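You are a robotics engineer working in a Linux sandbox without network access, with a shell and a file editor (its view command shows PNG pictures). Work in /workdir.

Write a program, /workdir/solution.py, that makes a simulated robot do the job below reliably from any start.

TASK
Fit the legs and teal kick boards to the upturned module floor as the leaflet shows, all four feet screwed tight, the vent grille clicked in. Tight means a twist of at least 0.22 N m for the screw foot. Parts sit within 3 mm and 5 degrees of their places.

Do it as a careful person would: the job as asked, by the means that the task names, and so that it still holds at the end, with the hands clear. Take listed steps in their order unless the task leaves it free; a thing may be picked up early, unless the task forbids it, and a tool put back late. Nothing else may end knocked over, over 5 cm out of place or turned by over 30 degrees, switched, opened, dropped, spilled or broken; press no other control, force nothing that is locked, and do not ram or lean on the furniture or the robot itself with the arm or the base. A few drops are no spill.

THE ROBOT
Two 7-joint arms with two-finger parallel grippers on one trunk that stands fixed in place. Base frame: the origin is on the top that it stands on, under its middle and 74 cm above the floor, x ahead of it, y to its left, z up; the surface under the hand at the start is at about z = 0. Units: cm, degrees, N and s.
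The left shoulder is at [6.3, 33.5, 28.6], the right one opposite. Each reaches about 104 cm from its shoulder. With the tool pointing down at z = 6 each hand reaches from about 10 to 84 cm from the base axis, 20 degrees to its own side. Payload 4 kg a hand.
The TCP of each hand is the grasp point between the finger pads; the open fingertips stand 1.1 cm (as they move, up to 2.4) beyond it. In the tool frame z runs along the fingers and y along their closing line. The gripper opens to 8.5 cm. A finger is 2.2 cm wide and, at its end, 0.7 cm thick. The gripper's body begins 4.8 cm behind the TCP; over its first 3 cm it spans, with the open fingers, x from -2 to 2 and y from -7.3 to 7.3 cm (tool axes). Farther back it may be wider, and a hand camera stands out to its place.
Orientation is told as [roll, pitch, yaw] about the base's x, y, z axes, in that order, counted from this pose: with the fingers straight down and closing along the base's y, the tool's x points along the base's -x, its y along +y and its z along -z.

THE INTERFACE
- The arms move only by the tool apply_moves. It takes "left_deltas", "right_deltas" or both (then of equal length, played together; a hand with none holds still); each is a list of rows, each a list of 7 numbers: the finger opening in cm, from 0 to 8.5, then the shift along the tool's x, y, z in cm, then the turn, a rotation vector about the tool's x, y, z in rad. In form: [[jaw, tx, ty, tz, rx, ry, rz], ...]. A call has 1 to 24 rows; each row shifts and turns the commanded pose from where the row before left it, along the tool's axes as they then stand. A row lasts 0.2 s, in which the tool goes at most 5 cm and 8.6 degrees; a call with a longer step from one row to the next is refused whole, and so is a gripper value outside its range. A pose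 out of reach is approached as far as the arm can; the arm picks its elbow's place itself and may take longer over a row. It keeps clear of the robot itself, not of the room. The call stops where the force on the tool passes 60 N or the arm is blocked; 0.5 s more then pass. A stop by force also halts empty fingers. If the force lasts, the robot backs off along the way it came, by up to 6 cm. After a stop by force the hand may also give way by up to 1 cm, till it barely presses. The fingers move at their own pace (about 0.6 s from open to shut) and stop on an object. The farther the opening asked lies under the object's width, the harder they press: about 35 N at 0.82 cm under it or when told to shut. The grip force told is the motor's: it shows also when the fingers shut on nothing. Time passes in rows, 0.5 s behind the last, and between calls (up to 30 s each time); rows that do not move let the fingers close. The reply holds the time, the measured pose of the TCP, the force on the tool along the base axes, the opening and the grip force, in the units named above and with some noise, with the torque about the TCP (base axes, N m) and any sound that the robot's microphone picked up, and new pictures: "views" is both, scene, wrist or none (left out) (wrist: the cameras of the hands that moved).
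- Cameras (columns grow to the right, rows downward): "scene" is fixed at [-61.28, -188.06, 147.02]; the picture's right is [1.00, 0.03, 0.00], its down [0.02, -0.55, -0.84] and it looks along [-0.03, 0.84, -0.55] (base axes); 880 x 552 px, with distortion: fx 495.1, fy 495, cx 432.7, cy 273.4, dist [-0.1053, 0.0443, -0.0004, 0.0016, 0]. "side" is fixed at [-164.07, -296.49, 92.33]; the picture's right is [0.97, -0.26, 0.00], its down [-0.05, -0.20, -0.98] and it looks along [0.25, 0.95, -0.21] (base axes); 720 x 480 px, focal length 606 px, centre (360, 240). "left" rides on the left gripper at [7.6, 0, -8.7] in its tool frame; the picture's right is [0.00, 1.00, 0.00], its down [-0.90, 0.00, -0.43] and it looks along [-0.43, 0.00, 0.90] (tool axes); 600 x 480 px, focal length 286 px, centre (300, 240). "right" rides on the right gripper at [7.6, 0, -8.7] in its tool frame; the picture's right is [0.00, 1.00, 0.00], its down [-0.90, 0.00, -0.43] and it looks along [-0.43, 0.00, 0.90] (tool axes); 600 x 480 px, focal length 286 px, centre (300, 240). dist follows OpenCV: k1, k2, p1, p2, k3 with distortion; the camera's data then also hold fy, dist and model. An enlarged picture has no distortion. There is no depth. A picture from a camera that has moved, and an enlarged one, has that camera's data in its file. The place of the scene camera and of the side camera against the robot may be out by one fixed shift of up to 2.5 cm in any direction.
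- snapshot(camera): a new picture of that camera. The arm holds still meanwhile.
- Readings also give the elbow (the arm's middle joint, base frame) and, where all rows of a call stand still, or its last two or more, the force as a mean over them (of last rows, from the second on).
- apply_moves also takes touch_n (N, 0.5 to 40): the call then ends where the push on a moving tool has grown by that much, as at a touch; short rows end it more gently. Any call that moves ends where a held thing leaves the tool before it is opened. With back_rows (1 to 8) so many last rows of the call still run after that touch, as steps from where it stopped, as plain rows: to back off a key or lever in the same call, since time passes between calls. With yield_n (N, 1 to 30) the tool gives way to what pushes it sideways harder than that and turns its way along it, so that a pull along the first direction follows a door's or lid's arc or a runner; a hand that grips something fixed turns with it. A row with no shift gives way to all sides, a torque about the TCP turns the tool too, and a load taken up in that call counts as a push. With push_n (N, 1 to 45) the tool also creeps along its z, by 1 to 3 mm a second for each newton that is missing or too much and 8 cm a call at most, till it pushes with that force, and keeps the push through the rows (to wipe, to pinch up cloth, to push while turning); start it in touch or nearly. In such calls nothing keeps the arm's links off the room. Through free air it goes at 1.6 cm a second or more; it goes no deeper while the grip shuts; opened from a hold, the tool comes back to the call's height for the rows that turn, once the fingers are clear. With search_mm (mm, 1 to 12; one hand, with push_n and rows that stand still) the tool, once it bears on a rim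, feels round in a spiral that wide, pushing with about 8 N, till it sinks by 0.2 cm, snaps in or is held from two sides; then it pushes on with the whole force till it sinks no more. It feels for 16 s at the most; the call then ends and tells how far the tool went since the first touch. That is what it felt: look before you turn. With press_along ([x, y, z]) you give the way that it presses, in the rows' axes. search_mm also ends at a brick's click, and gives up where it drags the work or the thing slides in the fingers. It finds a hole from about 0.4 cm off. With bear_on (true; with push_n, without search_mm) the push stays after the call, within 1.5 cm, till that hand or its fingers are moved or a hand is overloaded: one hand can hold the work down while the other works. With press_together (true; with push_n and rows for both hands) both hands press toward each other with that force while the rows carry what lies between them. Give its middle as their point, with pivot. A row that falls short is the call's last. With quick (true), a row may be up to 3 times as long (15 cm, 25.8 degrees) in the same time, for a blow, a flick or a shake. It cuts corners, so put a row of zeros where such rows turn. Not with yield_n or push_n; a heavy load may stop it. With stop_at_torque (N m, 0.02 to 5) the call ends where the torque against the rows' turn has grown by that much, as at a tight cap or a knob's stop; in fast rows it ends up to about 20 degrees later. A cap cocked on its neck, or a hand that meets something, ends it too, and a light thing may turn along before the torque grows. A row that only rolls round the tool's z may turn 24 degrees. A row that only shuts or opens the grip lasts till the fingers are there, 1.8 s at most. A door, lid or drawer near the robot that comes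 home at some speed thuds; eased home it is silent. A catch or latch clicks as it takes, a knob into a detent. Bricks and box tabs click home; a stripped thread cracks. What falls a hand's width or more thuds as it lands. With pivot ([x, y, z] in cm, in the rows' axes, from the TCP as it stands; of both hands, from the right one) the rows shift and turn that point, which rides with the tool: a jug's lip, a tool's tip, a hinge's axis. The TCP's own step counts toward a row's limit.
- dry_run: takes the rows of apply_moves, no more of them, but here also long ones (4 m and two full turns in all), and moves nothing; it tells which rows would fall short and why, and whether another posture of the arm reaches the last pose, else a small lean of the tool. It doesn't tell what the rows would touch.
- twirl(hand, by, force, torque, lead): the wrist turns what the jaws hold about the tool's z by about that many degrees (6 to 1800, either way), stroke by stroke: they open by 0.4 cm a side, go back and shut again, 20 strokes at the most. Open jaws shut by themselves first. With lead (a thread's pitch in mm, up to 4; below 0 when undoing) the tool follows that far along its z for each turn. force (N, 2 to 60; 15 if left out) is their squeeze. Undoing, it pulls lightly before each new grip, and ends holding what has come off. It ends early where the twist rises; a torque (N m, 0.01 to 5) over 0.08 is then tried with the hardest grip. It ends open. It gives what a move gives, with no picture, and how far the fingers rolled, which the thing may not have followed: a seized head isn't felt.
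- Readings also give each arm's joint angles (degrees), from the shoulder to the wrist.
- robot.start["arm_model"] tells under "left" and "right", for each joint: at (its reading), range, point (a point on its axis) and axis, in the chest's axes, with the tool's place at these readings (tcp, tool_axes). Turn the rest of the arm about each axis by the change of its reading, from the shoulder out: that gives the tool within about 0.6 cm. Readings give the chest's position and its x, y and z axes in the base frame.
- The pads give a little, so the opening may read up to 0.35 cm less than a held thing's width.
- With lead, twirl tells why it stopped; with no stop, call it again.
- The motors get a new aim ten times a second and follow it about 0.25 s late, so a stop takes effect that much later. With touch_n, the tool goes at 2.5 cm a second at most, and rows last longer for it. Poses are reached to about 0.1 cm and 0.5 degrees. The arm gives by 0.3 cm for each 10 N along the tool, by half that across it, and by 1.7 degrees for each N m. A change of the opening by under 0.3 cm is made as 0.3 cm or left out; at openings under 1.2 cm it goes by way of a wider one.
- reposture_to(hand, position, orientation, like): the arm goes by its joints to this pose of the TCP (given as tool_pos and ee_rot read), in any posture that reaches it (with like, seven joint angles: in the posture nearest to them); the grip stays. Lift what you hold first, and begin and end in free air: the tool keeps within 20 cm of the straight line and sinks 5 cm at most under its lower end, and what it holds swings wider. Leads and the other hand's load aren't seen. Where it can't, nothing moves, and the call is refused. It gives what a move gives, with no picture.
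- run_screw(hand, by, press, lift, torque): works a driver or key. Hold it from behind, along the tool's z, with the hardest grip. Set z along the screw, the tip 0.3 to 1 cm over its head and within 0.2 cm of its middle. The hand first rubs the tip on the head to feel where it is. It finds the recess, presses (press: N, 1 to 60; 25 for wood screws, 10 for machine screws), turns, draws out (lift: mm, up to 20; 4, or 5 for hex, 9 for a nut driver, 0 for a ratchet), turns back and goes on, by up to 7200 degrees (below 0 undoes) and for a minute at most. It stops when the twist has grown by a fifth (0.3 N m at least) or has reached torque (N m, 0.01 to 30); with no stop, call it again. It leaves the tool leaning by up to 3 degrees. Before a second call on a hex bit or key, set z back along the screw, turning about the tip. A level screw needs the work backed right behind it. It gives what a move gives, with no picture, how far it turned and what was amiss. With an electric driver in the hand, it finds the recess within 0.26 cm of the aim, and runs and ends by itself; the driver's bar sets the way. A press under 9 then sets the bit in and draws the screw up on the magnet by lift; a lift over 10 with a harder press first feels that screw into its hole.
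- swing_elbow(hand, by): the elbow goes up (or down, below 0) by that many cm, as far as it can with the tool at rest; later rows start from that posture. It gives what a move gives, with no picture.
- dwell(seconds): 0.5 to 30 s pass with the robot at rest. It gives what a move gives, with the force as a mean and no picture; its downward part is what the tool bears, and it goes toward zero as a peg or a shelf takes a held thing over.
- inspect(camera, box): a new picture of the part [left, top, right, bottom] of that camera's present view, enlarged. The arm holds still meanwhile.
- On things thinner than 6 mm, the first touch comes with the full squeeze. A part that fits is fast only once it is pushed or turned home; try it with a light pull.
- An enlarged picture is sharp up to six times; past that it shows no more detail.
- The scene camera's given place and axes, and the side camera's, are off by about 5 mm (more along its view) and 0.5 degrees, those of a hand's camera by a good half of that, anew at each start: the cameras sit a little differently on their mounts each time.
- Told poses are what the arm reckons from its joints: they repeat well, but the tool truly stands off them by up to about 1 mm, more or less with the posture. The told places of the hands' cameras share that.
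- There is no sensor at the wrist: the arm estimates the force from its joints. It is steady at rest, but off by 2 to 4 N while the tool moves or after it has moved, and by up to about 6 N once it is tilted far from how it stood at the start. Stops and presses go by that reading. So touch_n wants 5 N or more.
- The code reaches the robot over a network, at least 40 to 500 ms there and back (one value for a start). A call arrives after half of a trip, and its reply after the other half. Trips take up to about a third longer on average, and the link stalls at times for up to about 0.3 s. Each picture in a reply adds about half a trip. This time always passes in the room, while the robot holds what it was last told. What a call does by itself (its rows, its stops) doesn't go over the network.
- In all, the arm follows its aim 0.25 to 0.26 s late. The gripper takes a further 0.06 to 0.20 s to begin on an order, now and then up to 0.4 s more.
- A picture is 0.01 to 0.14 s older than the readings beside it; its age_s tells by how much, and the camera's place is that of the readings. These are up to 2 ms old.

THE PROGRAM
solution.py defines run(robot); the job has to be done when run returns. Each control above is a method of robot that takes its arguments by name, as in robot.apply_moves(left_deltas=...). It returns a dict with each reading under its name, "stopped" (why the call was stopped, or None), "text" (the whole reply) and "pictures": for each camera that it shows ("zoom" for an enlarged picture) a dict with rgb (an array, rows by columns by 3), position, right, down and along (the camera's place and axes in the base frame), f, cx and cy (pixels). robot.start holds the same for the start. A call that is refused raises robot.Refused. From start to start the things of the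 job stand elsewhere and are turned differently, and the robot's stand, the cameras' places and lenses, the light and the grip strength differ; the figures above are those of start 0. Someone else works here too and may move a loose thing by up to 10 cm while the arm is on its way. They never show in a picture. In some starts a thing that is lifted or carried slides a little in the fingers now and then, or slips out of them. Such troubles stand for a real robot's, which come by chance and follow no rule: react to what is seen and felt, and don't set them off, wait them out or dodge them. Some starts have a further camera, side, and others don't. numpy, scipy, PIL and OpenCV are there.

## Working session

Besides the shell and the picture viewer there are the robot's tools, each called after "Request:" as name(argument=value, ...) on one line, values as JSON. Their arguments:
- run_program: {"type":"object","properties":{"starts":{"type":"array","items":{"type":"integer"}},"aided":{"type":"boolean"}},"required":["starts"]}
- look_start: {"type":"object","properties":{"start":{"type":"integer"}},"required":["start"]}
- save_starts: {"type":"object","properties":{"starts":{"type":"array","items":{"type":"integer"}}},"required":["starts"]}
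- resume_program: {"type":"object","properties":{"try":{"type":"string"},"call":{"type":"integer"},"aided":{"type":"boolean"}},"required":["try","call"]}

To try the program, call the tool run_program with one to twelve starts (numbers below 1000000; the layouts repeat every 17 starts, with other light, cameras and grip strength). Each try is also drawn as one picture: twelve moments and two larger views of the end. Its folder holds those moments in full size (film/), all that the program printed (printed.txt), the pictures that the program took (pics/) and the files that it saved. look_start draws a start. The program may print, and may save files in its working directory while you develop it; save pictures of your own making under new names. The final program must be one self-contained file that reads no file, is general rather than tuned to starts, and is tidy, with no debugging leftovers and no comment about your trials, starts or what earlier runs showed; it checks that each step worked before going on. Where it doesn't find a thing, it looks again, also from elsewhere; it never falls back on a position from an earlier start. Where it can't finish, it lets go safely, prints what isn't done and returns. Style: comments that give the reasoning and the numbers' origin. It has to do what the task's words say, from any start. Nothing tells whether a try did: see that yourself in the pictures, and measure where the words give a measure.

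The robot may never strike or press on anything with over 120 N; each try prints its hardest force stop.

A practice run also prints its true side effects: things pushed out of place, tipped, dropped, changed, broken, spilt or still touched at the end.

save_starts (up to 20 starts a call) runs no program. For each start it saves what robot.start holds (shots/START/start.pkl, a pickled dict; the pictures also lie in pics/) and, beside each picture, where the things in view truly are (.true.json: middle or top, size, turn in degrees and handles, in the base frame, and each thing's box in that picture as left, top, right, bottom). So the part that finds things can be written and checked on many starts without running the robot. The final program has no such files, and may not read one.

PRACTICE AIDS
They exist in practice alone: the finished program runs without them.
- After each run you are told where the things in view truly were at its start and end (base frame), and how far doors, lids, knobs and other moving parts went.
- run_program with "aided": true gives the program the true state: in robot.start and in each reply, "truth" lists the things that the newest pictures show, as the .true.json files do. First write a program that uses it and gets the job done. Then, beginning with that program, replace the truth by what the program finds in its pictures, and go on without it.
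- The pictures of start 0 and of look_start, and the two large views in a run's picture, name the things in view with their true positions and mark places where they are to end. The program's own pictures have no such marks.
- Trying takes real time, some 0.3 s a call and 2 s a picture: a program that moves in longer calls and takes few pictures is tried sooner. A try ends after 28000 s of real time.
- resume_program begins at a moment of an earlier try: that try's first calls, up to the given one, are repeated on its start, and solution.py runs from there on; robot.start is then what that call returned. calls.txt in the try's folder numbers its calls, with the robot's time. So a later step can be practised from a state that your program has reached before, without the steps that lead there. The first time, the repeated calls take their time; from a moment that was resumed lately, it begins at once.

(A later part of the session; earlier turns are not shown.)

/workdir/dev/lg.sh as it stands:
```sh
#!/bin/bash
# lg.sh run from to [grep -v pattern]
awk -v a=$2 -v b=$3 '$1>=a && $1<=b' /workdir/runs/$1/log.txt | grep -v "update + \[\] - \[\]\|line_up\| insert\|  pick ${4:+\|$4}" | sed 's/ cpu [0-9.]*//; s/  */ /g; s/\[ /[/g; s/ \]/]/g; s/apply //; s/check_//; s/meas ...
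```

```bash
cd /workdir && dev/lg.sh 024_start10 162 282 "floor m\|travel\|touch_n': 12" | cut -c1-170
```

```text
162 317s . l 24 {} [33.24 10.58 17.01] F [0.8 0.5 0.9] w 0.0 stopped in row 17 (left hand): the held thing left the tool; the commanded pose is now the measured one 
162 317s PRINT Trying again: the short board slipped out of the fingers.
172 337s recognise short board [31.9 14. 3.] 3 None
181 372s recognise short board [33.8 14.9 3.] 3 (array([31.93, 11.96, 2.83]), array([-0.06, 0.97, 0.24]))
181 372s choose [31.93 11.96 2.83] right grip [2.5 1.57 2.9] [0. -1. 0.] q [70. 48. 87. -20. 46. 1.]
186 404s confirm 0.62 [-0.13 0.03 -0.]
188 407s . r 9 {'touch_n': 10.0} [31.74 14.66 4.18] F [0.9 0.4 -0.2] w 7.79 
191 412s PRINT Trying again: the fingers missed the short board.
191 412s choose [31.8 11.99 2.83] right grip [2.98 1.79 2.9] [-0.26 -0.97 0.] q [72. 58. 67. -18. 71. -3.]
194 419s confirm 0.37 [-0.86 0.88 -0.]
194 419s PRINT Trying again: the short board is not where it was.
205 449s recognise short board [32.8 14.2 3.] 3 (array([32.62, 12.32, 2.42]), array([-0.03, -1. , -0.09]))
205 449s choose [32.62 12.32 2.42] left grip [-2.5 -1.57 2.9] [0. 1. 0.] q [-43. 31. 129. 7. 14. 45.]
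208 474s confirm 0.79 [-0.03 0.02 -0.]
210 477s . l 9 {'touch_n': 10.0} [32.27 9.82 4.09] F [-0.6 -1.4 1.2] w 7.85 
213 481s hold m 0.81 d [-0.11 0.05 0.23] [-0.14 0.15 0.02] at [32.64 12.33 10.21]
213 481s pass_over left 
218 493s hold m 0.44 d [0.01 -0.06 -0.27] [-0.6 -0.05 -0.03] at [39.97 7.81 33.6]
220 498s . r 9 {'touch_n': 10.0} [38.6 5.11 34.4] F [-0.7 -2.9 -2.5] w 3.23 
225 503s hold m 0.59 d [-0.07 -0.02 -0.04] [-0.22 -0.13 -0.01] at [39.86 7.82 33.64]
228 511s hold m 0.49 d [0.16 0.02 0.03] [0.06 0.5 0.11] at [32.66 8.28 13.26]
232 515s hold m 0.51 d [0.11 0.02 0.02] [-0.15 -0.03 -0.06] at [32.63 8.27 10.92]
234 518s hold m 0.55 d [0.21 0.01 0.01] [-0.08 0.2 0.02] at [32.68 8.36 10.89]
238 522s hold m 0.50 d [0.14 0. -0.02] [-0.13 -0.26 -0.01] at [32.63 8.37 10.94]
241 526s hold m 0.49 d [-0.04 0. 0.01] [-0.06 -0.1 -0.] at [32.38 8.38 10.88]
244 534s . r 24 {'touch_n': 8.0} [30.46 8.42 7.62] F [-0.2 0.6 -0.3] w 1.19 
245 534s . r 1 {'touch_n': 8.0} [30.42 8.33 7.52] F [0.3 0.8 -0.5] w 1.19 
246 535s hold m 0.59 d [0.01 -0.01 0.01] [0.01 -0.02 0.01] at [32.45 8.34 4.75]
249 539s in_place short board True [0. 0.02 -0.27 0.36]
249 539s === fit_part long board
249 539s choose [35.54 33.49 3.4] left grip [-0.98 0. 3.55] [-0.26 0. -0.97] q [1. 35. 122. 0. 38. 1.]
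251 549s . r repos 0 {'position': [28.07, -53.02, 31.97], 'orientation': [-0.2, 0.0, 78.6], 'like': [-42.30535897377203, -1.048862717090119, 0.0, 105.28373982049459, 0.0,
254 554s confirm 0.92 [-0.05 -0.01 0.]
256 558s . l 9 {'touch_n': 10.0} [34.52 33.46 3.93] F [-0.3 -0.9 0.6] w 3.2 
259 561s hold m 0.71 d [-0.1 0.02 -0.06] [0.35 -0.55 -0.13] at [35.48 33.53 11.44]
261 566s hold m 0.74 d [-0.01 -0.04 -0.02] [0.26 -0.13 -0.03] at [23.21 -5.06 13.59]
265 570s hold m 0.73 d [0.01 -0. 0.01] [0.21 0.15 -0.19] at [23.17 -5.13 11.17]
268 573s hold m 0.65 d [-0. 0.01 -0.] [0.09 0.06 -0.15] at [23.42 -5.14 11.21]
272 579s . l 24 {'touch_n': 8.0} [23.48 -4.27 9.55] F [-1.9 0.5 1.1] w 1.19 stopped in row 12 (left hand): the force on the tool changed by as much as was asked; the comm
273 581s . l 18 {'touch_n': 8.0} [23.48 -4.28 9.51] F [-1.1 0.2 2.2] w 1.19 stopped in row 3 (left hand): the force on the tool changed by as much as was asked; the comma
274 584s . l 2 {'push_n': 8.0, 'search_mm': 3} [23.36 -4.15 8.88] F [-1.4 -1.3 2.5] w 1.19 stopped in row 2 (left hand): it sank and bears again, or is held from two side
275 585s . l 15 {'touch_n': 8.0} [23.37 -4.15 8.81] F [-1.2 -2.4 1.4] w 1.19 stopped in row 4 (left hand): the force on the tool changed by as much as was asked; the comm
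276 587s . l 15 {'touch_n': 8.0} [23.35 -4.17 8.7] F [-0.3 0.1 0.8] w 1.19 stopped in row 4 (left hand): the force on the tool changed by as much as was asked; the comman
277 588s hold m 0.65 d [0.35 0.04 0.46] [0.06 -7.89 0.09] at [23.31 -5.24 7.58]
278 589s PRINT Trying again: the long board did not go in.
280 592s hold m 0.80 d [-0.03 -0. -0.08] [-0.15 -0.67 0.1] at [23.43 -5.13 13.61]
282 594s hold m 0.81 d [-0.01 -0. -0.] [-0.03 -0.03 -0.] at [23.38 -5.11 11.22]
```

```bash
cd /workdir && wc -l src/*.py && cat src/a_geom.py src/b_parts.py
```

```text
  181 src/a_geom.py
  112 src/b_parts.py
  378 src/c_view.py
  179 src/d_arm.py
   60 src/e_grips.py
  282 src/f_cell.py
  180 src/g_lookout.py
  249 src/h_job.py
 1621 total
from contextlib import suppress
from functools import lru_cache
from itertools import islice, product

import cv2
import numpy as np
from numpy.linalg import inv, norm
from scipy.spatial.transform import Rotation

# ------------------------------------------------------------------------------- poses
# A pose is a 4 x 4 matrix, or a stack of them. Units are cm and degrees.

X, Y, Z = np.eye(3)
DOWN = np.diag([-1.0, 1, -1, 1])  # the tool at roll = pitch = yaw = 0


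def pose(move=(0, 0, 0), turn=(0, 0, 0)):
    """The pose with this translation and this rotation vector (degrees)."""
    move, turn = np.broadcast_arrays(np.asarray(move, float), np.asarray(turn, float))
    T = np.tile(np.eye(4), move.shape[:-1] + (1, 1))
    T[..., :3, :3] = Rotation.from_rotvec(np.radians(turn).reshape(-1, 3)).as_matrix().reshape(move.shape + (3,))
    T[..., :3, 3] = move
    return T


def spin(axis, angle):
    return pose(turn=np.multiply.outer(angle, axis))


def apply(T, points):
    return points @ np.swapaxes(T[..., :3, :3], -1, -2) + T[..., None, :3, 3]


def turn_of(T):
    return np.degrees(Rotation.from_matrix(T[..., :3, :3]).as_rotvec())


def gap(A, B):
    """Distance and angle between two poses."""
    D = inv(A) @ B
    return norm(D[..., :3, 3], axis=-1), norm(turn_of(D), axis=-1)


def pointing(position, z):
    """A pose at this position whose z axis runs along z."""
    axis = np.cross(Z, z) + 1e-9 * X
    return pose(position, axis / norm(axis) * np.degrees(np.arccos(z[2] / norm(z))))


def grid(*axes):
    return np.array(list(product(*axes)), float)


def steps(half, step):
    """Evenly spaced values from -half to half, at most a step apart."""
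    return np.linspace(-half, half, int(np.ceil(2 * half / step)) + 1)


# ------------------------------------------------------------------------------ solids
# Every thing, the robot included, is a few boxes and tubes. The same solids serve to
# predict edges in a picture, to tell what hides what, and to keep the hands clear.

WOOD, TEAL, BLACK, GREY, OTHER = range(5)
BOX = -1.0  # in place of a tube's bore


class Solids:
    def __init__(self, T, half, bore, colour):
        self.T, self.half, self.bore, self.colour = T, half, bore, colour

    def __add__(self, other):
        return Solids(*map(np.concatenate, zip(vars(self).values(), vars(other).values())))

    def __getitem__(self, which):
        return Solids(*(field[which] for field in vars(self).values()))

    def __iter__(self):
        return zip(*vars(self).values())

    def moved(self, T):
        return Solids(T @ self.T, self.half, self.bore, self.colour)

    def grown(self, by):
        return Solids(self.T, self.half + by, self.bore, self.colour)

    def local(self, points):
        return (points - self.T[:, None, :3, 3]) @ self.T[:, :3, :3]

    def distance(self, points):
        """Signed distance, solids by points. Bores count as filled."""
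        q = np.abs(self.local(points))
        tube = self.bore >= 0
        q[tube, :, 0] = np.hypot(q[tube, :, 0], q[tube, :, 1])
        q[tube, :, 1] = -1e3
        q -= self.half[:, None]
        return norm(np.maximum(q, 0), axis=2) + np.minimum(q.max(axis=2), 0)

    def hide(self, points, eye):
        """Which points are hidden from the eye. The solids are shrunk by a hair, so that
        they don't hide the points on their own surface."""
        start = self.local(points)
        ray = self.local(eye[None]) - start + 1e-9
        half = self.half[:, None] - 0.03
        a, b = (-half - start) / ray, (half - start) / ray
        enter, leave = np.maximum(np.minimum(a, b).max(axis=2), 0), np.minimum(np.maximum(a, b).min(axis=2), 1)
        start, ray = start[..., :2], ray[..., :2]
        nearest = np.clip(-(start * ray).sum(axis=2) / (ray * ray).sum(axis=2), enter, leave)
        r_in, r_near, r_out = (norm(start + t[..., None] * ray, axis=2) for t in (enter, nearest, leave))
        bore = self.bore[:, None]
        in_wall = (r_near < half[..., 0]) & (np.maximum(r_in, r_out) > bore + 0.03 * (bore > 0))
        return ((enter < leave) & ((bore < 0) | in_wall)).any(axis=0)

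    def corners(self):
        """For each solid, points whose convex hull it is."""
        a = np.radians(np.arange(32) * 22.5)
        tube = np.c_[np.cos(a), np.sin(a), np.repeat([-1, 1], 16)]
        box = np.tile(grid((-1, 1), (-1, 1), (-1, 1)), (4, 1))
        return apply(self.T, np.where(self.bore[:, None, None] < 0, box, tube) * self.half[:, None])

    def skin(self, step):
        """Points all over the surface."""
        points = []
        for T, half, bore, _ in self:
            p = grid(*(steps(h, step) / h for h in half))
            p = p[np.abs(p).max(axis=1) > 0.999]
            if bore >= 0:
                p[:, :2] /= np.maximum(norm(p[:, :2], axis=1), 1)[:, None]
            points.append(apply(T, p * half))
        return np.vstack(points)


def box(x, y, z, colour=OTHER):
    """A box from its ranges along the axes; a single number is a range about zero."""
    ends = np.array([(-r, r) if np.isscalar(r) else sorted(r) for r in (x, y, z)], float)
    return Solids(pose(ends.mean(axis=1))[None], np.diff(ends).T / 2, np.array([BOX]), np.array([colour]))


def tube(x, y, z, radius, colour=OTHER, bore=0.0):
    solid = box((x - radius, x + radius), (y - radius, y + radius), z, colour)
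    solid.bore[0] = bore
    return solid


def link(a, b, radius, width=None):
    """A round bar from a to b, or with a width (half, along x) a flat one."""
    a, b = np.asarray(a, float), np.asarray(b, float)
    length = (-radius, norm(b - a) + radius)
    solid = tube(0, 0, length, radius) if width is None else box(width, radius, length)
    return solid.moved(pointing(a, b - a))


def join(solids):
    solids = list(solids)
    return sum(solids[1:], solids[0])


def fingertip(opening):
    """How far the tips stand beyond the TCP: they swing on 5.7 cm links, from 1.1 cm when
    open to 2.4 cm when shut."""
    return np.sqrt(5.7 ** 2 - (opening / 2 - 0.5) ** 2) - 3.25


@lru_cache(None)
def gripper(opening):
    """The hand in its tool frame. Pads, reach and camera are as told; the linkage and the
    wrist were measured in pictures from the other hand."""
    h, tip = opening / 2, fingertip(opening)
    crank = (0, 6.2 - 0.7 * (1 - h / 4.25) ** 2, -6.4 - 2.3 * h / 4.25)
    finger = (box(1.1, (h, h + 0.7), (tip - 3.8, tip))
              + box(1.0, (h + 0.3, h + 1.5), (tip - 4.5, tip - 1.3))
              + box(1.4, (h + 0.2, h + 3.0), (tip - 5.7, tip - 3.5))
              + link((0, 1.3, -7.8), (0, h + 0.85, tip - 4.5), 0.65, 1.95)
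              + link((0, h + 2.6, tip - 5.1), crank, 0.8, 1.1)
              + link((0, 3.1, -8.4), crank, 1.0, 1.5))
    return (finger + finger.moved(spin(Z, 180))
            + box(2.0, 3.5, (-8, -5.1))         # palm
            + box(3.7, 4.2, (-14, -6.6))
            + box((-6.0, 0), 1.8, (-13, -9))    # plug
            + box((3, 9.6), 1.5, (-12, -8))     # camera
            + box((3, 7.8), 4.8, (-18.5, -14))  # sensor bar
            + tube(0, 0, (-35, -14), 4.7))      # wrist


# ------------------------------------------------------------------------------- parts
# Sizes were measured by fitting these models to pictures. A part's frame stands on the
# middle of its underside as it is fitted, with x along its length.

FLOOR_TOP = 1.8
STUDS = grid((-5.8, 5.8), (-9.5, 9.5))
STUD_TOP = 8.5
EDGE_STEP = 0.35  # spacing of the points that stand for an edge


def segment(a, b):
    """Rows of [point, direction] along a straight edge."""
    a, b = np.asarray(a, float), np.asarray(b, float)
    n = max(1, int(norm(b - a) / EDGE_STEP))
    return np.c_[np.linspace(a, b, 2 * n + 1)[1::2], np.tile((b - a) / norm(b - a), (n, 1))]


def circle(radius, z):
    a = np.linspace(0, 2 * np.pi, max(10, int(2 * np.pi * radius / EDGE_STEP)), endpoint=False)
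    return np.c_[radius * np.cos(a), radius * np.sin(a), z + 0 * a, -np.sin(a), np.cos(a), 0 * a]


def moved_edges(T, edges):
    return np.c_[apply(T, edges[:, :3]), edges[:, 3:] @ T[:3, :3].T]


class Kind:
    """What is known of a kind of part: its solids, its edges, the poses it can rest in on
    a level top (given as tilts about x, the usual ones first), and the turns that leave it
    looking the same."""

    def __init__(self, name, solids, rests=(0,), usual=1, symmetry=1, marks=()):
        self.name, self.solids, self.colour, self.usual = name, solids, solids.colour[0], usual
        self.symmetry, self.round = spin(Z, np.arange(symmetry) * 360 / symmetry), symmetry > 2
        self.skin = solids.skin(1.0)
        self.middle = (self.skin.min(axis=0) + self.skin.max(axis=0)) / 2 * Z
        body = solids[solids.colour == self.colour].skin(1.0)
        self.dots = body[np.linspace(0, len(body) - 1, 50).astype(int)]  # where it shows its colour
        self.rests = [self.grounded(spin(X, tilt), 0.0) for tilt in rests]
        edges = list(marks)
        for i, (T, half, bore, _) in enumerate(solids):
            if bore < 0:
                ends = grid((-1, 1), (-1, 1), (-1, 1))
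                own = [segment(a * half, b * half) for a, b in product(ends, ends) if sorted(b - a) == [0, 0, 2]]
            else:
                own = [circle(r, z) for r in (half[0], bore) if r > 0 for z in (-half[2], half[2])]
            own = moved_edges(T, np.vstack(own))
            seam = np.delete(solids.distance(own[:, :3]), i, axis=0).min(axis=0, initial=1) < 0.01
            edges.append(own[~seam])
        self.fixed_edges = np.vstack(edges)

    def grounded(self, T, height):
        return pose((height - apply(T, self.skin)[:, 2].min()) * Z) @ T

    def edges(self, eye):
        """The edges, with the outlines that the tubes show to this eye."""
        edges = [self.fixed_edges]
        for T, (radius, _, half), _, _ in self.solids[(self.solids.bore >= 0) & (self.solids.half[:, 2] > 0.5)]:
            x, y, _ = apply(inv(T), eye[None])[0]
            for side in (-1, 1):
                a = np.arctan2(y, x) + side * np.arccos(min(1, radius / np.hypot(x, y)))
                foot = radius * np.array([np.cos(a), np.sin(a), 0])
                edges.append(moved_edges(T, segment(foot - half * Z, foot + half * Z)))
        return np.vstack(edges)


def rings(spacing, offset, z):
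    """A board's two rings, on stems from its inner face."""
    return join(tube(x, offset, z, 1.73, BLACK, 1.38) + box((x - 0.6, x + 0.6), (0.6, offset - 1.5), z, BLACK)
                for x in (-spacing, spacing))


# The grille's faces each show three by four dark slots.
SLOTS = [segment((x + dx, y, z + dz), (x + ex, y, z + ez))
         for x, y, z in grid((-3.23, 0, 3.23), (-0.9, 0.9), 1.95 + 0.68 * (np.arange(4) - 1.5))
         for dx, dz, ex, ez in ((-1.25, -0.185, 1.25, -0.185), (-1.25, 0.185, 1.25, 0.185),
                                (-1.44, -0.1, -1.44, 0.1), (1.44, -0.1, 1.44, 0.1))]

UPRIGHT = np.eye(4)
FLOOR = Kind('floor', box(10, 14, (0, FLOOR_TOP), WOOD) + join(tube(x, y, (FLOOR_TOP, STUD_TOP), 0.39) for x, y in STUDS))
LEG = Kind('leg', tube(0, 0, (0.45, 5.6), 1.29, BLACK, 0.45) + tube(0, 0, (0, 0.45), 2.1, BLACK, 0.45),
           rests=(0, 99, 180), symmetry=24, marks=[circle(1.29, 0.45)])
# A foot's rim is fluted, between radii of 2.04 and 2.2.
FOOT = Kind('foot', tube(0, 0, (0.6, 2.1), 2.12, GREY) + tube(0, 0, (0, 0.6), 1.6, GREY, 0.4),
            rests=(0, 180, 90), symmetry=24, marks=[circle(1.6, 0.6)])
SHORT = Kind('short board', box(8.5, 0.6, (0, 5.8), TEAL) + rings(5.8, 3.9, (1.2, 1.9)),
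             rests=(0, 90, -13, -142, 180))
LONG = Kind('long board', box(5, 0.6, (0, 2.35), TEAL) + box((-14, -5), 0.6, (0, 5.8), TEAL)
            + box((5, 14), 0.6, (0, 5.8), TEAL) + rings(9.5, 3.5, (2.7, 3.4)), rests=(0, 90, -30, -153, 180))
GRILLE = Kind('grille', box(4.95, 0.65, (0.45, 3.9), GREY)
              + box(5.5, (0.65, 0.9), (0, 3.9), GREY) + box(5.5, (-0.9, -0.65), (0, 3.9), GREY),
              rests=(90, 0, 180), usual=2, symmetry=2, marks=SLOTS)
GRILLE_FLIP = pose(3.9 * Z, 180 * Y)  # top and bottom swapped
# The leaflet stands like a tent; its printed side faces -x.
LEAFLET = Kind('leaflet', join(link((0, y, 0), (0, 0, 26.5), 0.05, 21) for y in (9.65, -9.65)).moved(spin(Z, 90)))
KIT = {LEG: 4, SHORT: 2, LONG: 1, FOOT: 4, GRILLE: 1}  # in the leaflet's order


class Part:
    def __init__(self, kind, T):
        self.kind, self.T = kind, T
        self.doubtful = False  # whether it wants a closer look before it is taken

    @property
    def solids(self):
        return self.kind.solids.moved(self.T)

    @property
    def middle(self):
        return apply(self.T, self.kind.middle[None])[0]
```

```bash
cd /workdir && cat src/c_view.py
```

```text
# ---------------------------------------------------------------------------- pictures

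CAMERA = np.array([7.65, 0, -8.65])  # in the tool frame, as told


class View:
    """One picture from a hand's camera, with the robot as it stood."""

    def __init__(self, arm, picture, robot_solids):
        self.arm = arm
        u, _, vt = np.linalg.svd(np.array([picture['right'], picture['down'], picture['along']]).T)
        # The place comes from the tool's reading, so that what is seen and what is
        # commanded share one frame.
        self.told = pose(apply(arm.T, CAMERA[None])[0])
        self.told[:3, :3] = u @ vt
        self.f, self.centre = picture['f'], np.array([picture['cx'], picture['cy']]) - 0.5
        self.image = cv2.GaussianBlur(np.asarray(picture['rgb'], np.float32), (0, 0), 0.8)
        self.size = np.array(self.image.shape[1::-1])
        self.robot_solids = robot_solids[robot_solids.distance(self.eye[None])[:, 0] > 0.5]  # all but the camera itself
        self.free = ~self.mask(self.robot_solids, 4)
        # Ratios of colours hardly change with light and shade. In log(red / blue) the bench
        # lies about 0.5 above all that is black, grey or white, whatever the colour cast,
        # and in log(green / red) teal lies about 0.45 above them.
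        red, green, blue = np.moveaxis(np.log(self.image + 6), 2, 0)
        self.warm = red - blue
        if arm.warmth is None:
            arm.warmth = np.percentile(self.warm[self.free & (self.warm > 0.28)], 40)
        self.thing = np.clip((arm.warmth - 0.12 - self.warm) / 0.16, 0, 1)
        self.teal = np.clip((green - red - 0.1) / 0.15, 0, 1)
        self.plain = self.thing * (1 - self.teal)

    @property
    def camera(self):
        return self.told @ self.arm.mount

    @property
    def eye(self):
        return self.camera[:3, 3]

    def pixels(self, points):
        q = apply(inv(self.camera), points)
        return q[..., :2] / np.maximum(q[..., 2:], 0.05) * self.f + self.centre

    def cast(self, pixels, height):
        """Where the rays through these pixels meet a level plane."""
        rays = np.c_[(pixels - self.centre) / self.f, np.ones(len(pixels))] @ self.camera[:3, :3].T
        return self.eye + rays * (height - self.eye[2]) / np.minimum(rays[:, 2:], -1e-3)

    def shows(self, pixels, border=4):
        return ((pixels > border) & (pixels < self.size - 1 - border)).all(axis=-1)

    def field(self, colour):
        return self.teal if colour == TEAL else self.plain

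    def mask(self, solids, widen=0):
        """The pixels that these solids cover. Rings are left open."""
        mask = np.zeros(self.size[::-1], np.uint8)
        for corners, bore in zip(solids.corners(), solids.bore):
            depth = apply(inv(self.camera), corners)[:, 2]
            front, back = corners[depth > 1], corners[depth <= 1]
            if len(front) == 0:
                continue
            share = ((depth[depth > 1, None] - 1) / (depth[depth > 1, None] - depth[None, depth <= 1]))[..., None]
            cut = (front[:, None] + share * (back[None] - front[:, None])).reshape(-1, 3)
            outline = np.round(16 * self.pixels(np.vstack([front, cut]))).astype(np.int32)
            if bore > 1 and len(back) == 0:
                width = max(1, int(0.8 * self.f / depth.mean()))
                cv2.polylines(mask, [(outline[:16] + outline[16:]) // 2], True, 1, width, shift=4)
            else:
                cv2.fillConvexPoly(mask, cv2.convexHull(outline), 1, shift=4)
        return widened(mask, widen)


def lookup(field, pixels):
    x, y = np.moveaxis(np.rint(pixels).astype(int), -1, 0)
    return field[np.clip(y, 0, field.shape[0] - 1), np.clip(x, 0, field.shape[1] - 1)]


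def widened(mask, by):
    """The mask grown by so many pixels, or shrunk if below zero."""
    kernel = cv2.getStructuringElement(cv2.MORPH_ELLIPSE, (2 * abs(by) + 1,) * 2)
    return (cv2.dilate if by > 0 else cv2.erode)(mask.astype(np.uint8), kernel) > 0


# ----------------------------------------------------------------------- fitting edges

TRIALS = np.vstack([np.zeros(6), np.random.default_rng(0).uniform(-1, 1, (2500, 6))])


class Edges:
    """The edges of a part that one view should show, and the contrast found across them."""

    def __init__(self, part, view, screens):
        edges = moved_edges(part.T, part.kind.edges(apply(inv(part.T), view.eye[None])[0]))
        edges = edges[view.shows(view.pixels(edges[:, :3]))]
        keep = ~join([part.solids, view.robot_solids, *screens]).hide(edges[:, :3], view.eye)
        self.view, self.points, self.pixels = view, edges[keep, :3], view.pixels(edges[keep, :3])
        along = view.pixels(self.points + EDGE_STEP * edges[keep, 3:]) - self.pixels
        length = norm(along, axis=1) + 1e-9
        self.along = along / length[:, None]
        self.across = self.along[:, ::-1] * [-1, 1]
        self.weight = np.minimum(length / 5, 1)  # points closer than 5 px tell the same
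        # How many pixels an edge shifts across itself for each cm that its point moves.
        depth = apply(inv(view.camera), self.points)[:, 2:]
        slope = np.c_[self.across * view.f, -(self.across * (self.pixels - view.centre)).sum(axis=1)] / depth
        self.slope = slope @ view.camera[:3, :3].T

    def shifts(self, frame):
        """Pixels per cm along, and per degree about, the axes of this frame."""
        R = frame[:3, :3]
        return np.c_[self.slope @ R, np.radians(np.cross(self.points - frame[:3, 3], self.slope)) @ R]

    def contrast(self, offsets):
        """The change of colour per pixel at these evenly spaced offsets across each edge."""
        at = self.pixels[:, None] + offsets[:, None] * self.across[:, None]
        colours = [sum(cv2.remap(self.view.image, np.float32(at + (side * self.across + t * self.along)[:, None]), None,
                                 cv2.INTER_LINEAR, borderMode=cv2.BORDER_REPLICATE) for t in (-1.5, 0, 1.5)) / 3
                   for side in (-0.5, 0.5)]
        return norm(colours[1] - colours[0], axis=2)

    def nearest(self, reach):
        """The offset of the best edge within reach, and how far to trust it (0 to 1)."""
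        offsets = steps(reach + 0.5, 0.5)
        c = self.contrast(offsets)
        peaks = c[:, 1:-1] * (c[:, 1:-1] >= c[:, 2:]) * (c[:, 1:-1] > c[:, :-2])
        j = (peaks * np.exp(-(offsets[1:-1] / reach) ** 2)).argmax(axis=1)
        before, top, after = (c[np.arange(len(c)), j + k] for k in range(3))
        between = 0.5 * (before - after) / np.minimum(before - 2 * top + after, -1e-6)
        # Grain and noise give up to 2 grey levels per pixel.
        return (offsets[j + 1] + np.clip(between, -1, 1) * (offsets[1] - offsets[0]),
                np.clip((peaks.max(axis=1) > 0) * (top - 2) / 8, 0, 1))


def seen_edges(parts, views, screens):
    found = (Edges(part, view, [*screens, *(p.solids for p in parts if p is not part)])
             for part in parts for view in views)
    return [edges for edges in found if len(edges.points) > 3]


def fit(parts, views, play, axes=UPRIGHT, screens=(), calibrate=False):
    """Moves the parts, as one rigid body, to where their edges lie on those in the views.
    play tells how far they may be off: cm along and degrees about the given axes. With
    calibrate, the cameras' mounts are fitted too. Returns the share of edges that match."""
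    play = np.maximum(np.array(play, float), 0.004)
    frame = pose(np.mean([part.middle for part in parts], axis=0))
    frame[:3, :3] = axes[:3, :3]
    arms = list({view.arm.name: view.arm for view in views}.values()) if calibrate else []

    def move(twist):
        D = frame @ pose(twist[:3], twist[3:6]) @ inv(frame)
        for part in parts:
            part.T = D @ part.T
        for k, arm in enumerate(arms, 1):
            arm.mount = arm.mount @ pose(*twist[6 * k:6 * k + 6].reshape(2, 3))

    # First try many poses, in a shrinking range: following the nearest edge would lock on
    # to a parallel one.
    total, span = np.zeros(6 + 6 * len(arms)), play
    for _ in range(0 if calibrate else 3):
        score, widest = np.zeros(len(TRIALS)), 0
        for edges in seen_edges(parts, views, screens):
            shifts = edges.shifts(frame) @ (TRIALS * span).T
            reach = int(min(np.abs(shifts).max(), 80)) + 2
            c = edges.contrast(np.arange(-reach, reach + 1.0))
            c = cv2.GaussianBlur(c / (c + 8), (0, 1), max(0.7, reach / 14))
            index = np.clip(np.rint(shifts).astype(int) + reach, 0, 2 * reach)
            score += edges.weight @ np.take_along_axis(c, index, axis=1)
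            widest = max(widest, reach)
        twist = span * TRIALS[(score * (1 - 0.03 * (TRIALS ** 2).mean(axis=1))).argmax()]
        move(np.r_[twist, total[6:] * 0])
        total[:6] += twist
        span = span / 3
        if widest < 12:
            break

    # Then least squares, with outliers weighted down. The mounts are off by about 3 mm and 0.3 degrees.
    spread = np.r_[play / 2, [0.3] * 6 * len(arms)]
    match = 0.0
    for reach in (7, 5, 3, 2, 2) if calibrate else (3, 2, 2):
        found = seen_edges(parts, views, screens)
        if not found:
            return 0.0
        J = np.vstack([np.hstack([e.shifts(frame)] + [-e.shifts(e.view.camera) * (e.view.arm is arm) for arm in arms])
                       for e in found])
        offsets, trust = np.hstack([e.nearest(reach) for e in found])
        weight = np.hstack([e.weight for e in found])
        twist = np.zeros(len(total))
        for _ in range(5):
            w = weight * trust / (1 + ((offsets - J @ twist) / (0.3 * reach)) ** 2)
            twist = np.linalg.solve(J.T * w @ J + np.diag(spread ** -2), J.T @ (w * offsets) - total / spread ** 2)
        move(twist)
        total += twist
        match = np.average((np.abs(offsets - J @ twist) < 1) * (trust > 0.15), weights=weight)
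    return match


def evidence(part, views, screens):
    """How much of the part's edges is found within 2 px, the depth of a foot's flutes. Unlike
    a share, this does not favour a pose that hides the faint edges."""
    found = ((edges.weight, *edges.nearest(3)) for edges in seen_edges([part], views, screens))
    return sum(weight @ ((np.abs(offsets) < 2) & (trust > 0.15)) for weight, offsets, trust in found)


# ---------------------------------------------------------------------- finding things

def cover(poses, points, views, fields, signs=1.0):
    """For each pose, how well the points fall on the views' fields. Points with a negative
    sign should miss them. Views count as far as they show the points."""
    total, count = np.zeros(len(poses)), np.full(len(poses), len(points) / 4)
    moved = apply(poses, points)
    for view, field in zip(views, fields):
        pixels = view.pixels(moved)
        valid = view.shows(pixels) & lookup(view.free, pixels)
        total += (lookup(field, pixels) * valid * signs).sum(axis=1)
        count += valid.sum(axis=1)
    return total / count


def best_cover(poses, *what):
    scores = cover(poses, *what)
    return poses[scores.argmax()], scores.max()


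def level_poses(x, y, yaw):
    trials = grid(x, y, [0], [0], [0], yaw)
    return pose(trials[:, :3], trials[:, 3:])


def find_floor(views):
    """The floor is a smooth panel with a sharp outline, lying about square before the robot."""
    outline = FLOOR.fixed_edges[np.isclose(FLOOR.fixed_edges[:, 2], FLOOR_TOP), :3][::5]
    fields = []
    for view in views:
        slope = norm(np.dstack(np.gradient(view.image, axis=(0, 1))), axis=2)
        fields.append(cv2.GaussianBlur(slope / (slope + 6), (0, 0), 2.5))
    T, _ = best_cover(level_poses(32 + steps(10, 0.7), steps(40, 0.7), steps(6, 3)),
                      np.vstack([outline, outline * [0.82, 0.87, 1]]), views, fields, np.repeat([1, -1], len(outline)))
    floor = Part(FLOOR, T)
    # One view at a time, since the cameras are not calibrated yet.
    if max(fit([Part(FLOOR, T)], [view], (1, 1, 0.4, 1, 1, 3)) * (share_seen(floor, view) > 0.6) for view in views) > 0.5:
        return floor


def find_leaflet(floor, views):
    """The leaflet's white margin, against the wood before and beside it."""
    def border(inset):
        rise = np.linspace(0.08, 0.6, 10)
        low = [(-9.65 + 0.34 * inset if inset > 0 else -9.65 + inset, y, max(0, inset)) for y in steps(20, 2)]
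        return np.array(low + [(-9.65 * (1 - t), side * (21 - inset), 26.5 * t) for t in rise for side in (-1, 1)])
    T, score = best_cover(level_poses(60 + steps(10, 0.7), floor.T[1, 3] + steps(20, 0.7), steps(12, 2)),
                          np.vstack([border(0.7), border(-0.7)]), views,
                          [cv2.GaussianBlur(view.plain, (0, 0), 3) for view in views], np.repeat([1, -1], len(border(1))))
    if score > 0.2:
        return Part(LEAFLET, T)


def share_seen(part, view, screens=()):
    points = apply(part.T, part.kind.skin[::5])
    pixels = view.pixels(points)
    seen = view.shows(pixels) & lookup(view.free, pixels)
    return (seen & ~join(screens).hide(points, view.eye) if screens else seen).mean()


def backing(part, view, screens):
    """How well the part's silhouette is filled by its colour and not overrun by it: about 0.9
    where it is there, 0 where not."""
    own = part.solids
    body = view.mask(own[own.colour == part.kind.colour])
    px = max(1, round(0.12 * view.f / norm(part.middle - view.eye)))  # 1.2 mm, in pixels
    inside = widened(body, -px) & view.free
    around = widened(body, 5 * px) & ~view.mask(own, 2 * px) & view.free & ~view.mask(join(screens), 3)
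    field = view.field(part.kind.colour)
    filled = field if part.kind.colour != TEAL else np.maximum(field, view.mask(own[own.colour != TEAL]) * view.thing)
    return (filled[inside].mean() if inside.any() else 0) - (field[around].mean() if around.any() else 0)


def off_shade(part, views):
    """Whether the part is too light for a leg or too dark for the rest. Legs show about half
    the brightness of the wood about them, feet nearly one and a half times it."""
    def brightness(view):
        body, grey = view.mask(part.solids) & view.free, view.image.mean(axis=2)
        wood = widened(body, 14) & (view.thing < 0.2)
        return np.median(grey[body]) / np.median(grey[wood]) if body.any() and wood.any() else 0.8
    light = np.median([brightness(view) for view in views])
    return light > 1 if part.kind is LEG else light < 0.65


def likeness(part, views, screens, play=(1, 1, 0, 0, 0, 8)):
    """Fits a part to the views, as a rule along a level top, and tells how well it explains them (0 to 1)."""
    match = fit([part], views, play, screens=screens)
    return 0.6 * np.median([backing(part, view, screens) for view in views]) + 0.4 * match - 0.3 * off_shade(part, views)


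def support(floor, kind, spot):
    """The height at which a part rests there: on the floor's panel, in the rack's slots or on the bench."""
    x, y, _ = apply(inv(floor.T), spot[None])[0]
    if abs(x) < 10 and abs(y) < 14:
        return FLOOR_TOP
    return 0.5 if kind.colour == TEAL and abs(x - 2) < 4 and 17 < y < 40.5 else 0.0


def resting(kind, rests, spot, floor, views, screens):
    """Yields the part in each of these rests, where its silhouette fits best near the spot,
    with the views that show it."""
    reach = 1.3 + 0.3 * kind.dots[:, 0].max()
    shifts = steps(reach, max(0.6, reach / 6))
    for rest in rests:
        centred = pose(support(floor, kind, spot) * Z - Part(kind, rest).middle * [1, 1, 0]) @ rest
        near = sorted((v for v in views if share_seen(Part(kind, pose(spot * [1, 1, 0]) @ centred), v, screens) > 0.5),
                      key=lambda v: norm(v.eye - spot))[:5]
        turns = [0] if kind.round and abs(rest[2, 2]) > 0.99 else np.arange(0, 360, 10)
        T, score = best_cover(level_poses(spot[0] + shifts, spot[1] + shifts, turns) @ centred, kind.dots, near,
                              [cv2.GaussianBlur(v.field(kind.colour), (0, 0), 2) for v in near])
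        if score > 0.4:
            # The silhouette hardly tells a part from the same turned end for end; its edges do.
            about = pose(Part(kind, T).middle)
            T = kind.grounded(T, support(floor, kind, about[:3, 3]))
            for turn in (0, 180) if len(turns) > 1 and kind is not GRILLE else (0,):
                yield Part(kind, about @ spin(Z, turn) @ inv(about) @ T), near


def identify(kinds, spot, floor, views, screens):
    """The part of one of these kinds, lying as it usually does, that best explains what the
    views show near this spot; or None."""
    found = [(likeness(part, near, screens), part) for kind in kinds
             for part, near in resting(kind, kind.rests[:kind.usual], spot, floor, views, screens)]
    score, part = max(found, key=lambda pair: pair[0], default=(0, None))
    return part if score > 0.68 else None


def tumbled(kind, spot, views, screens, chance, count=1500):
    """The part in a dozen quite different attitudes, each where its silhouette fits the views.
    Many poses drawn at random climb side by side, in ever smaller steps."""
    known = join(screens)
    masks = [view.mask(known[known.colour != WOOD], 2) for view in views]  # these tell nothing either way
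    fields = [cv2.GaussianBlur(np.where(mask, 0.55, view.field(kind.colour)), (0, 0), 2.5) for view, mask in zip(views, masks)]
    T = pose(spot * [1, 1, 0] + chance.uniform((-3, -3, 1), (3, 3, 8), (count, 3)), chance.normal(size=(count, 3)) * 120)
    dots, score = kind.dots - kind.middle, np.zeros(count)
    for step in np.geomspace(2, 0.1, 60):
        trial = T @ pose(chance.normal(size=(count, 3)) * step * 0.6, chance.normal(size=(count, 3)) * step * 8)
        scores = cover(trial, dots, views, fields) + np.minimum(apply(trial, dots)[..., 2].min(axis=1), 0)
        T[scores > score], score = trial[scores > score], np.maximum(score, scores)
    T, parts = T[np.argsort(-score)], []
    while len(T) and len(parts) < 12:
        parts.append(Part(kind, T[0] @ pose(-kind.middle)))
        axes = [2] if kind.round else [0, 1, 2]
        T = T[((T[:, :3, axes] * T[:1, :3, axes]).sum(axis=1) < np.cos(np.radians(22))).any(axis=1)]
    return parts


def recognise(kind, spot, floor, views, screens, chance):
    """The part near this spot, however it lies, from close views of it from several sides; or None.
    It lies in a plain rest unless another attitude fits clearly better."""
    propped = tumbled(kind, spot, views, screens, chance)
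    guesses = [(part, (1, 1, 0, 0, 0, 8), 1.2) for part, _ in resting(kind, kind.rests, propped[0].middle, floor, views, screens)]
    best, top = None, 0
    for part, play, odds in guesses + [(part, (0.7, 0.7, 0.7, 12, 12, 12), 1) for part in propped]:
        fit([part], views, play, screens=screens)
        like = likeness(part, views, screens, np.multiply(play, 0.4))
        score = odds * like ** 3 * evidence(part, views, screens)
        if like > 0.6 and score > top:
            best, top = part, score
    return best


def blobs(view, known):
    """What the view shows besides wood and the known solids: for each patch of a part's
    size, whether it is teal, and the pixel at its middle."""
    unknown = view.free & ~view.mask(known, 4)
    for teal, field in ((True, view.teal), (False, view.plain)):
        patches = cv2.morphologyEx(np.uint8((field > 0.5) & unknown), cv2.MORPH_OPEN, np.ones((5, 5)))
        _, _, stats, middles = cv2.connectedComponentsWithStats(patches)
        for area, middle in zip(stats[1:, cv2.CC_STAT_AREA], middles[1:]):
            q = apply(inv(view.camera), view.cast(middle[None], 2))[0]
            if 6 < area * (q[2] / view.f) ** 2 * q[2] / norm(q) < (220 if teal else 90):
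                yield teal, middle
```

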